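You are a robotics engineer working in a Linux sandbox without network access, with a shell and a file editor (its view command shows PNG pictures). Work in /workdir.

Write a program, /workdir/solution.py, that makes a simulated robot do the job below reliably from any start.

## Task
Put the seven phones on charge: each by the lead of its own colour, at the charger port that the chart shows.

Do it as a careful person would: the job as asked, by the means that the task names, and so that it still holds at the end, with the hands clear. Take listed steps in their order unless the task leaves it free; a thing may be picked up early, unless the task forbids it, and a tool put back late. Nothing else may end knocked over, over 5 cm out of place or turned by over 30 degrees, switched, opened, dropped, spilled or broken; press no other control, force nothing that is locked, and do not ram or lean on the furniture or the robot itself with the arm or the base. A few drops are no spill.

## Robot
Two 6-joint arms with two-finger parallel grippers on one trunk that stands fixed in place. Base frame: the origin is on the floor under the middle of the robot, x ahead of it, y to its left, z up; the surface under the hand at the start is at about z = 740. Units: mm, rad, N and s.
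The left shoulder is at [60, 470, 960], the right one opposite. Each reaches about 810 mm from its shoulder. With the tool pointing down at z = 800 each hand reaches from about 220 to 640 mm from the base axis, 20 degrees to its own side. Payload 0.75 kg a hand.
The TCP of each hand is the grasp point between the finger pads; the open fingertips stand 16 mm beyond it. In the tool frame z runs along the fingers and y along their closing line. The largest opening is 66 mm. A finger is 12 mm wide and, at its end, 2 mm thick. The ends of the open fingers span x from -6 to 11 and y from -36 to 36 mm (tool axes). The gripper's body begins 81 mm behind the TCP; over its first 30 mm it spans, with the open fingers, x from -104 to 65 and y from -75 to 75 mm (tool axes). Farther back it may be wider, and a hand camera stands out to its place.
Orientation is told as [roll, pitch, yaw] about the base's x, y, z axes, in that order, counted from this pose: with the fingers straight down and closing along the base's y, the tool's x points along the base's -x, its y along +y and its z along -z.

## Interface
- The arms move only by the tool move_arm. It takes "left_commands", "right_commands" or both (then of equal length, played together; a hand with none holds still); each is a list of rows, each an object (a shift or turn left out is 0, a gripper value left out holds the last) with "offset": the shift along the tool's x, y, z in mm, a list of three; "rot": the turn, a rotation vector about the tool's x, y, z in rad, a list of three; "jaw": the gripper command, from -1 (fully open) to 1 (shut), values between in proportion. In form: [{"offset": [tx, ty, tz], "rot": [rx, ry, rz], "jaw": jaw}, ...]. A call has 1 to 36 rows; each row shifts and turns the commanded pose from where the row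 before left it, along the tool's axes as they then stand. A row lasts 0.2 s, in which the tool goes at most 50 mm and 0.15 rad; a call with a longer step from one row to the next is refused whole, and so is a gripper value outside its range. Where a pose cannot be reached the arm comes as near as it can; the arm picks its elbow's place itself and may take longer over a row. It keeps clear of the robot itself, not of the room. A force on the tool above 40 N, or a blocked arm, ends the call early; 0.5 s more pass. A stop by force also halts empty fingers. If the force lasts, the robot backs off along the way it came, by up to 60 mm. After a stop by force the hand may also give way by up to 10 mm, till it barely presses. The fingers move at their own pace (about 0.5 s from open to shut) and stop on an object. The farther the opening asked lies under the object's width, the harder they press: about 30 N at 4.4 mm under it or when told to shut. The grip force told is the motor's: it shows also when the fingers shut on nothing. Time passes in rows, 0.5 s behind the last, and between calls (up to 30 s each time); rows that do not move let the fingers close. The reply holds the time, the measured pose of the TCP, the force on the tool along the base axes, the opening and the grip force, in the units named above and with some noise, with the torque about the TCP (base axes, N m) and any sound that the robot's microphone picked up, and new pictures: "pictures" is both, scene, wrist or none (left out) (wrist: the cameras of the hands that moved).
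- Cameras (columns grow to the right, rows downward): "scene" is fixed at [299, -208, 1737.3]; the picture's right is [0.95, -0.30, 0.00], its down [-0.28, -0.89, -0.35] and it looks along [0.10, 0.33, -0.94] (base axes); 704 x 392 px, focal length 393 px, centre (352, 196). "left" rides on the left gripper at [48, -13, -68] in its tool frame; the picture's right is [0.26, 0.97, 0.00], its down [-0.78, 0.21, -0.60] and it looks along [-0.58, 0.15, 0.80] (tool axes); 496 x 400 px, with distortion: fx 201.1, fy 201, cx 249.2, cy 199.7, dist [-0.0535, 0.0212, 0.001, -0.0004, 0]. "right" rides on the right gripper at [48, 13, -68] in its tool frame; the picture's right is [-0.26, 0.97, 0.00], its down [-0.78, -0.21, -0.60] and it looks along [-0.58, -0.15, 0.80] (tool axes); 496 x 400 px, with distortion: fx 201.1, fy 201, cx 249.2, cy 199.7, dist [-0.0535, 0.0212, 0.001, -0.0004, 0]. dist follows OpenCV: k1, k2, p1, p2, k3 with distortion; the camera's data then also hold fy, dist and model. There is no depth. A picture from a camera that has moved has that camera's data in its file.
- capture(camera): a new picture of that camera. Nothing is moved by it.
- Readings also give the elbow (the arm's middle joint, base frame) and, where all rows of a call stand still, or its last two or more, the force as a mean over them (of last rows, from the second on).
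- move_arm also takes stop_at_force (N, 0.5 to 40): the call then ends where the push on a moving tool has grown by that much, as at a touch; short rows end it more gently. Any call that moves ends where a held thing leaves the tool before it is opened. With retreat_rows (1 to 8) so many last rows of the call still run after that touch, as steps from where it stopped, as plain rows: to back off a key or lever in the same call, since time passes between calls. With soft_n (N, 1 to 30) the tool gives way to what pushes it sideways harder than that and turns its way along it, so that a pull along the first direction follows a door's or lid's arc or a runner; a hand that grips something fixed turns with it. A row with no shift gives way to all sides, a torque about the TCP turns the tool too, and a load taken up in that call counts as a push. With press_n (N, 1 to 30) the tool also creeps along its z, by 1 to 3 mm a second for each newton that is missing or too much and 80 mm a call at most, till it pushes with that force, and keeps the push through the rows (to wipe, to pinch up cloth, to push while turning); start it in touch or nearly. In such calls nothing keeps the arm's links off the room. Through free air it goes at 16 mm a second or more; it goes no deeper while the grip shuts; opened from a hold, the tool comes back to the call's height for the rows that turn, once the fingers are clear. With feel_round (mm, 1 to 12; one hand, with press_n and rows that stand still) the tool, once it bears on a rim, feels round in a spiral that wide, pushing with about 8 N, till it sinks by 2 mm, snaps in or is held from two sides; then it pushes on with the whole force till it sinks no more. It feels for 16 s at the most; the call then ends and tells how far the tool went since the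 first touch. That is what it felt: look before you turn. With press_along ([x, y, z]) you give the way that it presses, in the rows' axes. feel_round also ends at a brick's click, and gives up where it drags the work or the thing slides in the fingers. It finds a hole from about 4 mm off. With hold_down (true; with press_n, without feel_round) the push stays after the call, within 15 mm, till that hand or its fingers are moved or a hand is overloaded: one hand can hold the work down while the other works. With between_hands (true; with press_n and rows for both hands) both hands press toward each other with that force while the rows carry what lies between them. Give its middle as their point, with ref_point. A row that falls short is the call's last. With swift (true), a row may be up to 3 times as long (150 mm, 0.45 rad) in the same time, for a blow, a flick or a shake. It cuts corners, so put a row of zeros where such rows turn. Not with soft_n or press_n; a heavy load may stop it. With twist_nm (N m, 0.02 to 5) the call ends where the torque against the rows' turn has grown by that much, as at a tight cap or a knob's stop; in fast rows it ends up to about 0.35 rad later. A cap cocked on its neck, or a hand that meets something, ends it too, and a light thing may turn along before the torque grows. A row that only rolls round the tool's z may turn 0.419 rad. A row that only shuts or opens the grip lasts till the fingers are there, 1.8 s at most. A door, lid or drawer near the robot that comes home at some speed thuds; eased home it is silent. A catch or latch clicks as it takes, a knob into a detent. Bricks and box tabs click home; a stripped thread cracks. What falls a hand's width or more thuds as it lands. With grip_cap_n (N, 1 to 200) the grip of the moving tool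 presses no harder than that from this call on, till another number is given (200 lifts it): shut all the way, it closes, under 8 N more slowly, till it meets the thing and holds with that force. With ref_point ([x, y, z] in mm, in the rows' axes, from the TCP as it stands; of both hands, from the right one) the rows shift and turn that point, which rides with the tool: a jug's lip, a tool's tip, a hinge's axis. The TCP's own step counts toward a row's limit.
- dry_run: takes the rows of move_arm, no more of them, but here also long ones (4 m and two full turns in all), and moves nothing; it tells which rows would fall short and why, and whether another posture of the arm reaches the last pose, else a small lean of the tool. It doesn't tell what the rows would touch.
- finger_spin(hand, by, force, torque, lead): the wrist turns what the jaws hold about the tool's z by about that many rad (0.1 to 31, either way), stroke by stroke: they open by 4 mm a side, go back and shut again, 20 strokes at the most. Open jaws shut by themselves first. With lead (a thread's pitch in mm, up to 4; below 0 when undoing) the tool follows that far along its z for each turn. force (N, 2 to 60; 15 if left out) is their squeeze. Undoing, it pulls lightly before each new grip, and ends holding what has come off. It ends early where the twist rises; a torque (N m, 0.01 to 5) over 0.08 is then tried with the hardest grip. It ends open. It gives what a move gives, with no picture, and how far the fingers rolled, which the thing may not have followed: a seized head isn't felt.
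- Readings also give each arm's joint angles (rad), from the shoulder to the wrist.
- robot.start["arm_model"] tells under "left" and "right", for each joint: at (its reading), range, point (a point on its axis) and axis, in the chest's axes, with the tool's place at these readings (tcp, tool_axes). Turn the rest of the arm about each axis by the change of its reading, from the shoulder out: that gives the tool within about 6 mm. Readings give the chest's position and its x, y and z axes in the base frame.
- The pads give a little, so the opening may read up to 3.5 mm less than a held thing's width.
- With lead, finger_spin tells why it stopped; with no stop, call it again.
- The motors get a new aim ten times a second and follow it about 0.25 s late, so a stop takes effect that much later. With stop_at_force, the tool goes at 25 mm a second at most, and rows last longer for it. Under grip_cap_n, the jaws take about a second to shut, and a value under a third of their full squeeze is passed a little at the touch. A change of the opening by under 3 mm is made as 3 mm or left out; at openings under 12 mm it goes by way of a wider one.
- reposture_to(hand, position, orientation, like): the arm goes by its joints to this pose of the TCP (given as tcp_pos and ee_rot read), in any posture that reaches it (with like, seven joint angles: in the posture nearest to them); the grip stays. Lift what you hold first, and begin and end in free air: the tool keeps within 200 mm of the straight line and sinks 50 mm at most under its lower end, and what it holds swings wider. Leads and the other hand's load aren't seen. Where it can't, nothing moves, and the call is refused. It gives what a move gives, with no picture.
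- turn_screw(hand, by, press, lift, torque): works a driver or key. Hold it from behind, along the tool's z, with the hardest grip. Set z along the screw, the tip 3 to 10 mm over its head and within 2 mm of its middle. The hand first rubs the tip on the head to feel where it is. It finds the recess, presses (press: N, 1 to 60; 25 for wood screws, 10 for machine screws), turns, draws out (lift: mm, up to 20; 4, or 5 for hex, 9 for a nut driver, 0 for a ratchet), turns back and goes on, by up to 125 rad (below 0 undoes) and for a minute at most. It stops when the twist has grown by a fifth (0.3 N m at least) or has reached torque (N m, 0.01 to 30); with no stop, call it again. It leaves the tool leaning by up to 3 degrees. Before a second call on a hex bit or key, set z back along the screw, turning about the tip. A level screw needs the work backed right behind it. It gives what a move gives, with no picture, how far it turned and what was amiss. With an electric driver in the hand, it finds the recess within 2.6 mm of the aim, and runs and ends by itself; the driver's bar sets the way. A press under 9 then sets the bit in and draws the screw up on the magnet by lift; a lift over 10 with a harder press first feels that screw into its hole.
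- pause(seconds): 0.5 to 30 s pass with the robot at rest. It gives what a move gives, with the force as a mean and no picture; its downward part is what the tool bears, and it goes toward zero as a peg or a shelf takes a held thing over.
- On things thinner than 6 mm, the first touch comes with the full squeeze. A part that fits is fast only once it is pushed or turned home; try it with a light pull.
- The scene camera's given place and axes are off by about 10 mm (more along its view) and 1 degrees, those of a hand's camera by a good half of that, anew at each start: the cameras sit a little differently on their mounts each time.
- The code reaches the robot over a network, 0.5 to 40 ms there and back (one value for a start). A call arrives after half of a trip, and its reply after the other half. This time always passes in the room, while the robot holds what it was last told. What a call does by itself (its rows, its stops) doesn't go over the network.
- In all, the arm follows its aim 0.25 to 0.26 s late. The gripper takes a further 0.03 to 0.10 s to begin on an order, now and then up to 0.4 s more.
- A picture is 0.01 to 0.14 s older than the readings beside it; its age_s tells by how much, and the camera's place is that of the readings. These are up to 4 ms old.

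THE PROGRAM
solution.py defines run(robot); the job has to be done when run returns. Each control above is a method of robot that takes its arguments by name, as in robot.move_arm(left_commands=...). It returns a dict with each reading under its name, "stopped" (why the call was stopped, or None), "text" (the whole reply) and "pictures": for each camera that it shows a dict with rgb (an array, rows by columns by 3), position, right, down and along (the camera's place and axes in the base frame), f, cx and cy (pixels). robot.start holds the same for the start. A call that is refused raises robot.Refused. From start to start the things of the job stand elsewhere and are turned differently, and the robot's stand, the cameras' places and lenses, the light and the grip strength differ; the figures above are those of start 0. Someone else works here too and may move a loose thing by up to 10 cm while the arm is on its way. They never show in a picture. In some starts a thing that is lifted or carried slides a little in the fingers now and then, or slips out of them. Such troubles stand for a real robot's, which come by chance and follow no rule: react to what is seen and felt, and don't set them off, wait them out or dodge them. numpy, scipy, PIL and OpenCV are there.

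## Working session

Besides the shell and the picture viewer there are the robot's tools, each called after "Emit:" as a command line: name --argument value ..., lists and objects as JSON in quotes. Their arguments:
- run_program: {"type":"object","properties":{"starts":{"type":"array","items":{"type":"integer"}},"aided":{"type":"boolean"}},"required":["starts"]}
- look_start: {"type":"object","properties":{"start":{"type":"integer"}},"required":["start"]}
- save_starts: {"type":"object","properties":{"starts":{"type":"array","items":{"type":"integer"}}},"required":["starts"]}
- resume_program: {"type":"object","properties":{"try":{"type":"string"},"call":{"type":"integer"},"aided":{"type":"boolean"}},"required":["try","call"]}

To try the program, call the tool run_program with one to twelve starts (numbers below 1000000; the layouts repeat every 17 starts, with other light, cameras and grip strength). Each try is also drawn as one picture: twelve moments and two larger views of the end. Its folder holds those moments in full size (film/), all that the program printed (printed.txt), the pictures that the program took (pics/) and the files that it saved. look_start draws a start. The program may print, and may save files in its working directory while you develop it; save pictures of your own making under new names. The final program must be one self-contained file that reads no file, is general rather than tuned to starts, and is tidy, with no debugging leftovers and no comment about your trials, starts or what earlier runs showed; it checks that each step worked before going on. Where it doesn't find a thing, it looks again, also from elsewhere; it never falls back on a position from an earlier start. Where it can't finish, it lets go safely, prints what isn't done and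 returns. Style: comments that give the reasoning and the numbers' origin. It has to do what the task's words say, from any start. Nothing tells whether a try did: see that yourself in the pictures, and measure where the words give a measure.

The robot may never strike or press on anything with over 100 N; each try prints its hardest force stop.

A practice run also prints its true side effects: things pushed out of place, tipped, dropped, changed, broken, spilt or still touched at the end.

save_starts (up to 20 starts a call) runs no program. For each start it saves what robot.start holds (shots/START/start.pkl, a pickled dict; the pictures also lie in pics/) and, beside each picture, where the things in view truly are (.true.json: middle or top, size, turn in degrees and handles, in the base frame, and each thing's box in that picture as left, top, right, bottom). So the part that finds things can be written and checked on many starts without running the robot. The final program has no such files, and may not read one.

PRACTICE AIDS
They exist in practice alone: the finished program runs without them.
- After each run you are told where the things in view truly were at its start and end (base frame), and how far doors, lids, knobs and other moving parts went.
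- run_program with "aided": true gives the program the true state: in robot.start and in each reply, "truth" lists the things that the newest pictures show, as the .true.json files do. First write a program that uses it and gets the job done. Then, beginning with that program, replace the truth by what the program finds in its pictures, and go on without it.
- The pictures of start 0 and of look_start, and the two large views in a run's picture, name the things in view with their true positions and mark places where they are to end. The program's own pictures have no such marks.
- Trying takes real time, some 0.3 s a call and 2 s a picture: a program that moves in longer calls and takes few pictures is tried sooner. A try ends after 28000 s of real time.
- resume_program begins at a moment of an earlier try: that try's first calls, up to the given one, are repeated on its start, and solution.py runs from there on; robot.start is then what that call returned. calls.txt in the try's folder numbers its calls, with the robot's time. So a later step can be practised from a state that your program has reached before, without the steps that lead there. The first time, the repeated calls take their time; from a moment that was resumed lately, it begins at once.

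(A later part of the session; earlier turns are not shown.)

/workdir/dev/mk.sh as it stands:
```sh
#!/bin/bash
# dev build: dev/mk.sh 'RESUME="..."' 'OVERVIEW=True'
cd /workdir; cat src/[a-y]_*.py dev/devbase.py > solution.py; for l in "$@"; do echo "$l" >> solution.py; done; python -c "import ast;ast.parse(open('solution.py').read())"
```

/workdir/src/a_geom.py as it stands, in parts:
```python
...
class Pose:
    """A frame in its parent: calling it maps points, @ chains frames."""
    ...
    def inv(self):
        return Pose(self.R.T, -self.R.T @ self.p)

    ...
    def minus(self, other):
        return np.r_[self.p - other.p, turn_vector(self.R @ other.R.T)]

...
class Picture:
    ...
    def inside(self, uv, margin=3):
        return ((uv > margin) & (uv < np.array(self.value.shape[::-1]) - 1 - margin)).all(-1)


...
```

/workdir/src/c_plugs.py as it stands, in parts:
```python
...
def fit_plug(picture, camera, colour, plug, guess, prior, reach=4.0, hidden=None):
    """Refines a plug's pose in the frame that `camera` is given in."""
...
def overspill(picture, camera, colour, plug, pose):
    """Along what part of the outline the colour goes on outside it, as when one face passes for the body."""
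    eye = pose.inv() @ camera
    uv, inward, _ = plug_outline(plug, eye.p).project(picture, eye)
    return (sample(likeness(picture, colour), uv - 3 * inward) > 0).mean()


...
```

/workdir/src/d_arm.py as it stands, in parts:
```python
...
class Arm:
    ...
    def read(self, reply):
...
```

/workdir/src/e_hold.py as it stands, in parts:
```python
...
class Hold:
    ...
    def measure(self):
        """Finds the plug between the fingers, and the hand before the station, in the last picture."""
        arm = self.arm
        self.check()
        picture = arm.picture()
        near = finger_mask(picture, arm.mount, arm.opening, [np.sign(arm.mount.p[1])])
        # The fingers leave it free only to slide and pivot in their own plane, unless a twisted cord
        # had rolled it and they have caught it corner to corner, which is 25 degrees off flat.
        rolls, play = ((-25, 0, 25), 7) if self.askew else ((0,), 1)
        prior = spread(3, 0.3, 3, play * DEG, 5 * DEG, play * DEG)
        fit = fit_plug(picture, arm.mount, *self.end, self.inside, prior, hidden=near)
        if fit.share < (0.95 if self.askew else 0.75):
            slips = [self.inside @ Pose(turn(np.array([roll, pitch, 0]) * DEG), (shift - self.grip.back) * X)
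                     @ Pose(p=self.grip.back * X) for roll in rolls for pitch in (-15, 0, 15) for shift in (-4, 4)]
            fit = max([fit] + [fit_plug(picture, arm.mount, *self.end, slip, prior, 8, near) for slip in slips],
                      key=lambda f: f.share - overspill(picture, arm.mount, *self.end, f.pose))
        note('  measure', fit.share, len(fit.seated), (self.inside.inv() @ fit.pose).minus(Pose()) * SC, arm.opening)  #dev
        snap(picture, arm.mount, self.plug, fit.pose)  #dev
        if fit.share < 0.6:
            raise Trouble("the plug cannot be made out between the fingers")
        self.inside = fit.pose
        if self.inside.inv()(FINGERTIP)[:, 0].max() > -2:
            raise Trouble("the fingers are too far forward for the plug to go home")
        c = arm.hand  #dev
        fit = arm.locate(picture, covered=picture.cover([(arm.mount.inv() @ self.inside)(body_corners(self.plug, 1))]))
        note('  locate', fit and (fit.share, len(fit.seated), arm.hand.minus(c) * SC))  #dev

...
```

```bash
cd /workdir && sed -n '400,710p' src/f_job.py; cat src/g_run.py dev/devbase.py
```

```text
        arm, hand = grip.arm, hand_at(end.plug, pose, grip)
        arm.grip(0)
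        note('  shut', arm.opening, arm.reply[arm.side + '_grasp_force'], arm.hand.minus(hand) * SC)  #dev
        # The fingers centre and square the plug, and leave the rest of its pose as it was.
        square = hand.inv() @ Pose(turn(pose.heading * Z), pose.p)
        self.hold = Hold(end, grip, square.moved((arm.hand.inv() @ pose).minus(square) * [1, 0, 1, 0, 1, 0]))

    def let_go(self):
        if self.hold.home:
            self.seated.add(self.hold.end)
            self.seen[self.hold.end] = Pose(p=self.mouths[self.hold.end])
        arm, plug, self.hold = self.hold.arm, self.hold.plug, None
        arm.grip(plug.width + 2 * GAP)
        arm.nudge(-45 * arm.hand.R[:, 2], pace=15)
        arm.rise()

    def put_down(self, place):
        hold = self.hold
        # A low carry disturbs other leads least, but the loops of plugged ones stand off the table.
        way = np.linspace(hold.tip, place.p, 30)
        loops = cv2.dilate(self.foreign(hold.end), np.ones((31, 31)))
        height = CARRY_Z if sample(loops, cells(way)).max() > 0.6 or clearance(way, self.columns) < 15 else 22
        hold.lift(self.columns, height)
        # A plug that stands on its side tips over when it is let go leaning by more than 30 degrees.
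        roll = self.chance.choice([-42, 42]) * DEG * hold.askew
        note('  lay', hold.lie, height, roll)  #dev
        hold.lay_down(place, height, roll)
        self.seen[hold.end] = place
        self.let_go()

    def shift(self, end, pose):
        """Lays a plug that is in the way, turned away or on the other hand's side where it can be taken."""
        options = sorted(self.grips(end.plug, pose, self.foreign(end, pose)), key=lambda o: o[1] - min(o[0], 14))
        for _, _, grip in options[:12]:
            if place := self.free_place(end, grip, pose.p):
                # Cords may have moved since that part of the table was last seen.
                self.overlook(place.p * [1, 1, 0], 200)
                place = self.free_place(end, grip, pose.p) or place
                note('  shift', grip.arm.side, grip.lean / DEG, grip.back)  #dev
                self.pick(end, pose, grip)
                self.drags[end] = 0
                return self.put_down(place)
        self.drag(end, pose)

    def drag_options(self, end, pose, way):
        """(cost, plug or bare cord, where to take it, where to leave it, grip, where the plug then lies)"""
        foreign = self.foreign(end, pose, way)
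        at_fingers, at_plug = cv2.blur(foreign, (11, 11)), cv2.blur(foreign, (17, 23))
        lies = middle_of(end, pose) if pose else way[0]
        holds = [(end.plug, pose, 0.0)] if pose else []
        for k in range(2, len(way) - 2, 2):
            along = way[k + 2] - way[k - 2]
            heading = np.arctan(along[1] / (along[0] or 1e-9))
            holds.append((BARE, Pose(turn(heading * Z), way[k]), np.linalg.norm(way[0] - lies) + 5 * k))
        lengths = np.repeat([40, 60, 85, 115], 13)
        steps, parts = lengths[:, None] * np.tile(COMPASS[6:19], (4, 1)), np.linspace(0, 1, 30)[:, None]
        for plug, start, trailing in holds:
            spot = start(-plug.length / 2 * X)
            # The plug follows like a trailer, once the slack is taken up.
            pulled = np.linalg.norm(spot + steps - lies, axis=1) - trailing
            ends_up = lies + unit(spot + steps - lies) * pulled[:, None]
            # A cord that the fingers meet is pushed for all the rest of their way.
            ploughed = (sample(at_fingers, cells(spot + parts[..., None] * steps)) * (1 - parts)).mean(0) * lengths ** 2
            costs = (ploughed / 40 + 60 * sample(at_plug, cells(ends_up)) + 2 * self.snared(end, ends_up)
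                     + (lengths + trailing) / 60 + 2 * (plug is BARE) + 30 * (pulled < (30 if pose else 55)))
            for other in self.seated.intersection(ends_of(end.colour)):
                # Neither draw the cord taut to the plugged end, nor pinch that end's strand as well.
                costs += 30 * (np.linalg.norm(spot + steps - self.mouths[other], axis=1) + trailing > CORD)
                strands = under(self.leads[end.colour], start, -10, 10, 0.5, 7).mean() / 0.33
                costs += 15 * (plug is BARE) * max(strands - 1.2, 0)
            for ease, drawback, grip in self.grips(plug, start, foreign):
                for k in np.argsort(costs)[:15]:
                    goal = Pose(p=(spot + steps[k] + plug.length / 2 * X) * [1, 1, 0] + plug.height / 2 * Z)
                    yield costs[k] + drawback - min(ease, 8) / 2, plug, start, goal, grip, ends_up[k]

    def drag(self, end, pose=None):
        """Slides a plug into the open, by its body or its cord; what is not lifted hooks nothing."""
        self.lost.discard(end)
        self.drags[end] += 1
        options = sorted(self.drag_options(end, pose, self.follow_cord(end, pose)), key=lambda option: option[0])
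        for cost, plug, start, goal, grip, ends_up in options[:300]:
            arm, hand = grip.arm, hand_at(plug, goal, grip)
            if arm.ease(hand) > 0 and clearance(hand(hand_points(plug.width + 2 * GAP)), self.columns) > 2:
                break
        else:
            raise Trouble("neither it nor its cord lies where a hand can take it")
        note('  drag', cost, plug.name, start.p, start.heading / DEG, goal.p, ends_up, arm.side, grip.lean / DEG, grip.back)  #dev
        if plug is BARE:
            self.use(arm).travel(hand_at(plug, start, grip).shifted(ROAM_Z * Z), opening=plug.width + 2 * GAP)
            arm.go(hand_at(plug, start, grip).shifted(16 * Z))
            arm.descend(hand_at(plug, start, grip))
            self.shut(End(end.colour, BARE), start, grip)
        else:
            self.pick(end, start, grip)
        arm.nudge(6 * Z)
        # The joints' friction reads as up to 15 N; much more than that means that something is snagged.
        arm.go(hand.shifted(5 * Z), pace=5, stop_at_force=25)
        self.seen[end] = Pose(p=ends_up + end.plug.length / 2 * X)
        self.let_go()

    def detour(self, end):
        """A phone's cord hangs across the port below it and curves toward its own; go round the other side."""
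        for colour, plug in self.seated:
            phone, port = (self.mouths[End(colour, kind)][1] for kind in (NARROW, WIDE))
            if plug is NARROW and end.plug is WIDE and abs(phone - self.mouths[end][1]) < 20:
                # Half a plug, a finger and half a cord make 12 mm; as much again is to spare.
                return phone + np.copysign(24, phone - port) - self.mouths[end][1]
        return 0.0

    def connect(self, end):
        """One go at getting the plug home, or at least to a better place."""
        pose = self.sitting(end)[1] if end in self.unlatched else None
        self.unlatched.discard(end)
        if not pose:
            pose = self.find(end)
            if self.drags[end] < 2 and self.hemmed(end, pose):
                return self.drag(end, pose)
        grip = self.direct_grip(end, pose)
        if grip is None:
            return self.shift(end, pose)
        self.pick(end, pose, grip)
        self.drags[end] = 0
        self.hold.check()
        self.hold.lift(self.columns)
        self.hold.check()
        self.seen[end] = Pose(p=self.mouths[end] - 40 * X)
        self.hold.insert(self.mouths[end], self.detour(end))
        self.let_go()

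    def recover(self):
        """Lays down what is held, rather than dropping it, and takes the hand out of the way."""
        hold = self.hold
        try:
            if hold and hold.plug is not BARE and not hold.home and hold.arm.opening > 0.5 and (hold.tip[2] > 14 or hold.askew):
                if place := self.free_place(hold.end, hold.grip, hold.tip):
                    self.put_down(place)
        except Trouble as trouble:
            print(f"While laying the plug down, {trouble}.")
        try:
            if self.hold:
                self.let_go()
            for arm in set(self.arms) - self.parked:
                arm.rise()
        except Trouble as trouble:
            print(f"While drawing back, {trouble}.")

    # ---- choosing what comes next

    def loose(self, colour):
        return [end for end in ends_of(colour) if end not in self.seated]

    def course(self, colour):
        """Along the station: where this lead's wide and narrow plug lie, and where they go."""
        goals = [self.mouths[end][1] for end in ends_of(colour)]
        return [self.seen[end].p[1] if end in self.seen else goal for end, goal in zip(ends_of(colour), goals)] + goals

    def sequence(self, colour):
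        """The order of a lead's two ends."""
        wide, narrow, port, phone = self.course(colour)
        # Where the ends have to swap sides the wide one goes first, or its cord would press the phone's
        # cord against the ports. Otherwise the first is the one that leaves the other farther aside.
        if (wide - narrow) * (port - phone) < 0 or (port - narrow - wide + phone) * (port - phone) > 0:
            return ends_of(colour)
        return ends_of(colour)[::-1]

    def snare(self, colour, end, places):
        """From 0 to 1: how surely a lead, once plugged in, covers a plug whose middle lies at these places."""
        wide, narrow, port, phone = self.course(colour)
        if end.colour == colour:
            first = self.sequence(colour)[0]
            return (end != first) * np.clip((42 - abs(places[..., 1] - self.mouths[first][1])) / 15, 0, 1)
        # The springy cord settles in a loop 145 mm long, or in a curl at 115 mm where its ends have
        # swapped sides. Either ends in a bend of 30 mm radius that leans toward the phone's side.
        reach = 115 if (wide - narrow) * (port - phone) < 0 else 145
        bend = port + np.copysign(65, phone - port) + (phone - port) / 4
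        hull = np.array([[50, port, 0], [-55, port, 0], [50, phone, 0], [30 - reach, bend, 0]]) @ COMPASS.T
        outside = (places @ COMPASS.T - (hull + [[5], [5], [0], [30]]).max(0)).max(-1)
        return np.clip((35 - outside) / 20, 0, 1)

    def trailed(self, end, places):
        """Where a plug's middle gets to when its lead's other end is plugged in."""
        first = self.sequence(end.colour)[0]
        if end == first or first in self.seated:
            return places
        # The cord's spring pushes it up to the charger, unless it lies well to one side.
        drawn = abs(places[..., 1:2] - self.mouths[first][1]) < 75
        return places + drawn * np.maximum(-38 - places[..., :1], 0) * X

    def snared(self, end, places):
        """The same for all leads; those whose turn is yet to come may well come after this plug's."""
        total, trailed = 0, self.trailed(end, places)
        for colour in COLOURS:
            sure = len(self.loose(colour)) < 2 or colour in (self.current, end.colour)
            weight = 1 if sure else 0.2 * (end.colour != self.current)
            total += weight * np.maximum(self.snare(colour, end, places), 0.6 * self.snare(colour, end, trailed))
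        return total

    def covering(self, colour, end):
        """From 0 to 1: how near to this plug the other lead crosses or touches the plug's own."""
        if min(abs(y - self.seen[end].p[1]) for y in self.course(colour)[:2]) > 150:
            return 0.0  # too far off; what shows of its colour here is a blend of others
        zone = np.mgrid[-140:6:2, -14:15:2, 0:1].T
        near = np.clip((zone[..., 0] + 140) / 100, 0, 1)
        found = sample(self.leads[colour], cells(self.seen[end](zone))) > 0.5
        return np.sort(near * found, None)[-8:].mean()

    def hindrance(self, first, later):
        """How much trouble it makes to plug in one lead while another still lies on the table."""
        wide, narrow, port, phone = self.course(first)
        cost = 0.3 * (abs(phone - self.course(later)[2]) < 20)  # its cord would hang over the other's port
        for end in self.seen.keys() - self.seated:
            middle = middle_of(end, self.seen[end])
            if end.colour == first:
                cost += 3 * self.covering(later, end)  # lifting it would throw the other lead about
            elif end.colour == later:
                swept = (middle[1] - (wide + narrow) / 2) * (middle[1] - (port + phone) / 2) < 0
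                snared = max(self.snare(first, end, place) for place in (middle, self.trailed(end, middle)))
                cost += 1.5 * snared + 0.35 * swept
        return cost

    def first_of(self, colours):
        """The first lead of the order in which these get least in each other's way."""
        cost = {pair: self.hindrance(*pair) for pair in permutations(colours, 2)}
        order = min(permutations(colours), key=lambda order: sum(cost[pair] for pair in combinations(order, 2)))
        note('order', *order, sum(cost[pair] for pair in combinations(order, 2)), [(a[0] + b[0], round(float(cost[a, b]), 1)) for a, b in combinations(order, 2) if cost[a, b] > 0.5])  #dev
        return order[0]

    def in_the_way(self, end):
        """Whether a loose plug would be covered once the current lead, or its first end, is plugged in."""
        middle = middle_of(end, self.seen[end])
        if end.colour != self.current:
            return self.snare(self.current, end, middle) > 0.5
        if len(self.loose(end.colour)) < 2 or end == self.sequence(end.colour)[0]:
            return False
        plugged = [colour for colour in COLOURS if colour == end.colour or len(self.loose(colour)) < 2]
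        trailed = self.trailed(end, middle)
        return max(self.snare(colour, end, trailed) - (colour != end.colour) * self.snare(colour, end, middle)
                   for colour in plugged) > 0.5

    def clear(self, end):
        pose = self.find(end)
        if self.in_the_way(end):
            (self.drag if self.hemmed(end, pose) else self.shift)(end, pose)

    def make_room(self):
        """Moves plugs that are in the way: the outer ones first, and the lead's own last."""
        middle = np.mean(self.course(self.current)[2:])
        for end in sorted(self.seen.keys() - self.seated - self.unlatched,
                          key=lambda end: (end.colour == self.current, -abs(self.seen[end].p[1] - middle))):
            for _ in range(2):
                if self.in_the_way(end):
                    save_job(self); note('===== room', end.colour, end.plug.name)  #dev
                    self.attempt(self.clear, end)
                    overview(self, self.seen[end].p[1], 'room ' + end.colour + ' ' + end.plug.name)  #dev

    def attempt(self, action, *ends):
        """Does one thing, and tidies up if it goes wrong. Returns whether it went well."""
        try:
            action(*ends)
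            return True
        except Exception as trouble:  # whatever it was, the hand must not be left as it is
            note('TROUBLE', trouble if isinstance(trouble, Trouble) else 'BUG ' + __import__('traceback').format_exc())  #dev
            print("".join(f"The {plug.name} {colour} plug: " for colour, plug in ends) + f"{trouble}.")
            self.recover()
            return False

    def plug_in(self, colour):
        """Both ends go in one after the other, before other leads can bury the second."""
        self.current = colour
        self.make_room()
        for end in self.sequence(colour):
            mishaps = 0
            for _ in range(7):
                self.attempt(self.audit)
                if end in self.seated or CALL[0] > CAP: break  #dev
                #final if end in self.seated:
                #final     break
                if mishaps > 1 or mishaps and end in self.lost:
                    save_job(self); note('===== tug', end.colour, end.plug.name)  #dev
                    mishaps = 0
                    self.attempt(self.drag, end)
                else:
                    save_job(self); note('=====', end.colour, end.plug.name, time.process_time())  #dev
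                    mishaps += not self.attempt(self.connect, end)
            overview(self, self.mouths[end][1] * .5, end.colour + ' ' + end.plug.name)  #dev

    def prepare(self):
        for arm in self.arms[::-1]:
            self.calibrate(arm)
        self.read_chart()

    def work(self):
        failures = Counter()
        # Seven turns do it if all goes well; the rest are for plugs that come out again.
        for _ in range(24):
            save_job(self); note('===== survey', time.process_time())  #dev
            self.attempt(self.audit)
            self.attempt(self.survey if any(map(self.loose, COLOURS)) else self.review)
            waiting = [colour for colour in COLOURS if self.loose(colour) and failures[colour] < 3]
            if not waiting:
                return
            if CALL[0] > CAP: return  #dev
            colour = self.first_of([c for c in waiting if failures[c] == min(failures[c] for c in waiting)])
            self.plug_in(colour)
            failures[colour] += bool(self.loose(colour))


def run(robot):
    robot = Spy(robot)  #dev
    job = Job(robot)
    try:
        if RESUME: load_job(job, RESUME)  #dev
        else: job.prepare()  #dev
        #final job.prepare()
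        job.work()
    except Trouble as trouble:
        print(f"Giving up: {trouble}.")
        job.recover()
    finally: dump(robot.start)  #dev
    for arm in job.arms:
        try:
            job.park(arm)
        except Trouble as trouble:
            print(f"While parking, {trouble}.")
    left = [f"the {plug.name} {colour} plug" for colour in COLOURS for plug in (WIDE, NARROW)
            if End(colour, plug) not in job.seated]
    print("Not plugged in: " + ", ".join(left) + "." if left else "All seven phones are on charge.")


import pickle, time, os, sys, gzip
np.set_printoptions(suppress=True, linewidth=200, precision=2, legacy='1.25')
SC=np.r_[1,1,1,57.3,57.3,57.3]
RESUME=None;CAP=1000;OVERVIEW=False;DBG=[];LOG=[];SNAPS=[];NOTE=[];CALL=[0]
class Spy:
    """records every call"""
    def __init__(s,robot): s.robot=robot;s.start=robot.start;s.Refused=robot.Refused;s.n=0
    def __getattr__(s,name):
        f=getattr(s.robot,name)
        def g(**k):
            r=f(**k);s.n+=1;CALL[0]=s.n
            LOG.append(dict(n=s.n,name=name,args=k,r=dict(r,pictures={c:{a:b for a,b in p.items() if a!='rgb'} for c,p in r['pictures'].items()})));return r
        return g
def fmt(x):
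    if isinstance(x,(float,np.floating)): return '%.2f'%x
    if isinstance(x,tuple): return '('+' '.join(fmt(y) for y in x)+')'
    return str(x)
def note(*a):
    with open('notes.txt','a') as f: f.write('#%d '%CALL[0]+' '.join(fmt(x) for x in a)+'\n')
def show(pic,cam,items,sc=3,box=None):
    im=cv2.resize(pic.rgb[:,:,::-1],None,fx=sc,fy=sc,interpolation=cv2.INTER_CUBIC).clip(0,255).astype(np.uint8)
    for plug,pose in items:
        e=plug_outline(plug,(pose.inv()@cam).p);uv=pic.pixels(cam.inv()(pose(e.points)))
        for u in uv[::2]: cv2.circle(im,(int((u[0]+.5)*sc),int((u[1]+.5)*sc)),1,(255,255,0) if plug is WIDE else (255,0,255),-1)
        u=pic.pixels(cam.inv()(pose([plug.tongue,0,0])));cv2.circle(im,(int((u[0]+.5)*sc),int((u[1]+.5)*sc)),1,(0,0,255),-1)
    if box:
        u=pic.pixels(cam.inv()(items[0][1]([-8,0,0])));im=cv2.getRectSubPix(im,(box*sc,box*sc),(float(u[0]*sc),float(u[1]*sc)))
    return im[::-1,::-1].copy()
def snap(pic,cam,plug,pose):
    os.makedirs('snaps',exist_ok=True);im=show(pic,cam,[(plug,pose)],3,100);cv2.putText(im,str(CALL[0]),(3,14),0,.5,(255,255,255),1)
    SNAPS.append(0);cv2.imwrite('snaps/%04d_%d.png'%(CALL[0],len(SNAPS)),im)
def save_job(job,name=None):
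    k=lambda e:(e.colour,e.plug.name)
    pickle.dump(dict(arms={a.side:dict(state=a.state,doubt=a.doubt,wood=a.wood,mount=(a.mount.R,a.mount.p),command=(a.command.R,a.command.p)) for a in job.arms},
      parked=[a.side for a in job.parked],seen={k(e):(v.R,v.p) for e,v in job.seen.items()},seated=[k(e) for e in job.seated],unlatched=[k(e) for e in job.unlatched],popped={k(e):v for e,v in job.redone.items()},drags={k(e):v for e,v in job.drags.items()},
      mouths={k(e):v for e,v in job.mouths.items()},current=job.current,latched=sum(a.snaps-a.pops for a in job.arms),leads={c:(10*v).astype(np.uint8) for c,v in job.leads.items()}),gzip.open(name or 'job%d.pkl'%CALL[0],'wb',1))
def load_job(job,name):
    d=pickle.load((gzip.open if open(name,'rb').read(2)==b'\x1f\x8b' else open)(name,'rb'));E=lambda k:End(k[0],{'wide':WIDE,'narrow':NARROW}[k[1]])
    for a in job.arms:
        v=d['arms'][a.side];a.state=v['state'];a.doubt=v['doubt'];a.wood=v['wood'];a.mount=Pose(*v['mount']);a.command=Pose(*v['command'])
    job.parked={a for a in job.arms if a.side in d['parked']}
    job.seen={E(k):Pose(*v) for k,v in d['seen'].items()};job.seated={E(k) for k in d['seated']};job.unlatched={E(k) for k in d.get('unlatched',())}
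    for a in job.arms: a.snaps=a.pops=0
    job.arms[0].snaps=d.get('latched',len(job.seated))
    job.redone=Counter({E(k):v for k,v in d.get('popped',{}).items()});job.drags=Counter({E(k):v for k,v in d.get('drags',{}).items()})
    job.mouths={E(k):v for k,v in d['mouths'].items()};job.current=d.get('current');job.leads={c:np.where(v==3,.1,v/10).astype(np.float32) for c,v in d.get('leads',job.leads).items()}
def dump(start=None):
    pickle.dump((start,LOG),open('log.pkl','wb'))
def tru(r,name):
    for t in r.get('truth') or []:
        if t['name']==name: return t['centre'],t['yaw'],t['tilt']
def extra(r):
    return [l for l in r['text'].split('\n') if not l.startswith(('left','right','chest','clock'))]
PORTS=dict(red=2,white=1,green=5,yellow=3,blue=4,purple=7,orange=6);SLOTS=dict(zip('red white green yellow blue purple orange'.split(),range(7)))
def ortho(pic,cam,z=4.0,sc=1.5,box=(110,-290,330,-330)):
    x,y=np.meshgrid(np.arange(box[0],box[1],-1/sc),np.arange(box[2],box[3],-1/sc),indexing='ij')
    uv=pic.pixels(cam.inv()(np.stack([x,y,np.full_like(x,z)],-1)))
    ok=pic.inside(uv)&(sample(pic.fingers,uv)==0)
    return (sample(pic.rgb,uv)*ok[...,None])[:,:,::-1].clip(0,255).astype(np.uint8)
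def overview(job,y=0,label=''):
    if not OVERVIEW: return
    arm,pic=job.overlook(np.array([-150.,y,0]),300)
    im=ortho(pic,arm.camera);cv2.putText(im,'%d %s'%(CALL[0],label),(3,20),0,.7,(255,255,255),2)
    os.makedirs('over',exist_ok=True);cv2.imwrite('over/%04d.png'%CALL[0],im)
MOS={}
def mosaic(arm,p,first,last):
    x,y=np.meshgrid(np.arange(110,-290,-1.),np.arange(450,-450,-1.),indexing='ij');P=np.stack([x,y,np.full_like(x,3)],-1)
    if first: MOS.update(im=np.zeros(x.shape+(3,),np.float32),best=np.zeros(x.shape))
    uv=p.pixels(arm.camera.inv()(P));ok=p.inside(uv)&(sample(p.fingers,uv)==0)
    q=ok/np.linalg.norm(P-arm.camera.p,axis=-1);m=q>MOS['best'];MOS['im'][m]=sample(p.balanced,uv)[m];MOS['best'][m]=q[m]
    if last:
        im=MOS['im'][:,:,::-1].clip(0,255).astype(np.uint8).copy();cv2.putText(im,str(CALL[0]),(3,390),0,.8,(255,255,255),2)
        os.makedirs('mos',exist_ok=True);cv2.imwrite('mos/%04d.png'%CALL[0],im)
def traced(pic,cam,way):
    im=ortho(pic,cam,2).copy();cv2.putText(im,'%d trace'%CALL[0],(3,20),0,.7,(255,255,255),2)
    for q in way: cv2.circle(im,(int((330-q[1])*1.5),int((110-q[0])*1.5)),1,(0,0,0),-1)
    os.makedirs('over',exist_ok=True);cv2.imwrite('over/%04d.png'%CALL[0],im)
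```

```bash
cd /workdir && cat dev/t48.py | head -40; python - <<'E'
import re
p='src/e_hold.py';s=open(p).read()
s=s.replace("""            fit = max([fit] + [fit_plug(picture, arm.mount, *self.end, slip, prior, 8, near) for slip in slips],
                      key=lambda f: f.share - overspill(picture, arm.mount, *self.end, f.pose))
""","""            # Seen end on, a plug's outline fits almost anywhere, so a large pivot has to fit clearly better.
            fit = max([fit] + [fit_plug(picture, arm.mount, *self.end, slip, prior, 8, near) for slip in slips],
                      key=lambda f: f.share - overspill(picture, arm.mount, *self.end, f.pose)
                      - 0.3 * abs((self.inside.inv() @ f.pose).minus(Pose())[4]))
""")
open(p,'w').write(s)
p='src/f_job.py';s=open(p).read()
s=s.replace(".mean() / 0.33",".mean() / 0.29").replace("failures[colour] < 3","failures[colour] < 4")
open(p,'w').write(s)
E
```

```text
# in-hand measure on recorded pictures, from the nominal grip
exec(open('/workdir/dev/lib.py').read())
ims=[]
def snap(pic,cam,plug,pose): im=show(pic,cam,[(plug,pose)],3,100);cv2.putText(im,a,(3,14),0,.5,(255,255,255),1);ims.append(im)
for a in sys.argv[1:]:
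    run,n,col,kind,lean,back=a.split(':');n=int(n)
    start,logs=load(run);d=glob.glob('runs/'+run.replace('_','_start'))[0]
    js=sorted((int(f.split('job')[-1][:-4]),f) for f in glob.glob(d+'/job*.pkl'))
    job=Job(Fake(start));load_job(job,[f for k,f in js if k<=n][-1]);r=logs[n-1]['r'];side=list(r['pictures'])[0];arm=job.arms[side=='right'];arm.q=None;arm.read(r);rgb(r['pictures'][side])
    e=End(col,WIDE if kind=='w' else NARROW);g=Grip(arm,int(lean)*DEG,int(back));h=Hold(e,g,hand_at(e.plug,Pose(p=[-50,0,4]),g).shifted(Z).inv()@Pose(p=[-50,0,4]))
    arm.locate=lambda *a,**k:None
    try: h.measure()
    except Trouble as t: print(t)
grid(ims,6)
```

```bash
cd /workdir && dev/mk.sh CAP=1600 && python dev/fake.py 021_7:245 green narrow 2>&1 | tail -3; grep -n "134 " runs/024_start1/notes.txt | head
```

```text
  locate None
  relaxed [5.35 0.18 0.07] [-11.3   8.4   0.7] True
0.3 s 5
135:#134   measure 0.94 33 [ 3.89 -0.04  2.32  0.04 -6.49  0.02] 11.80
136:#134   locate (0.89 95 [-0.33 -0.12  0.15  0.01 -0.   -0.01])
```

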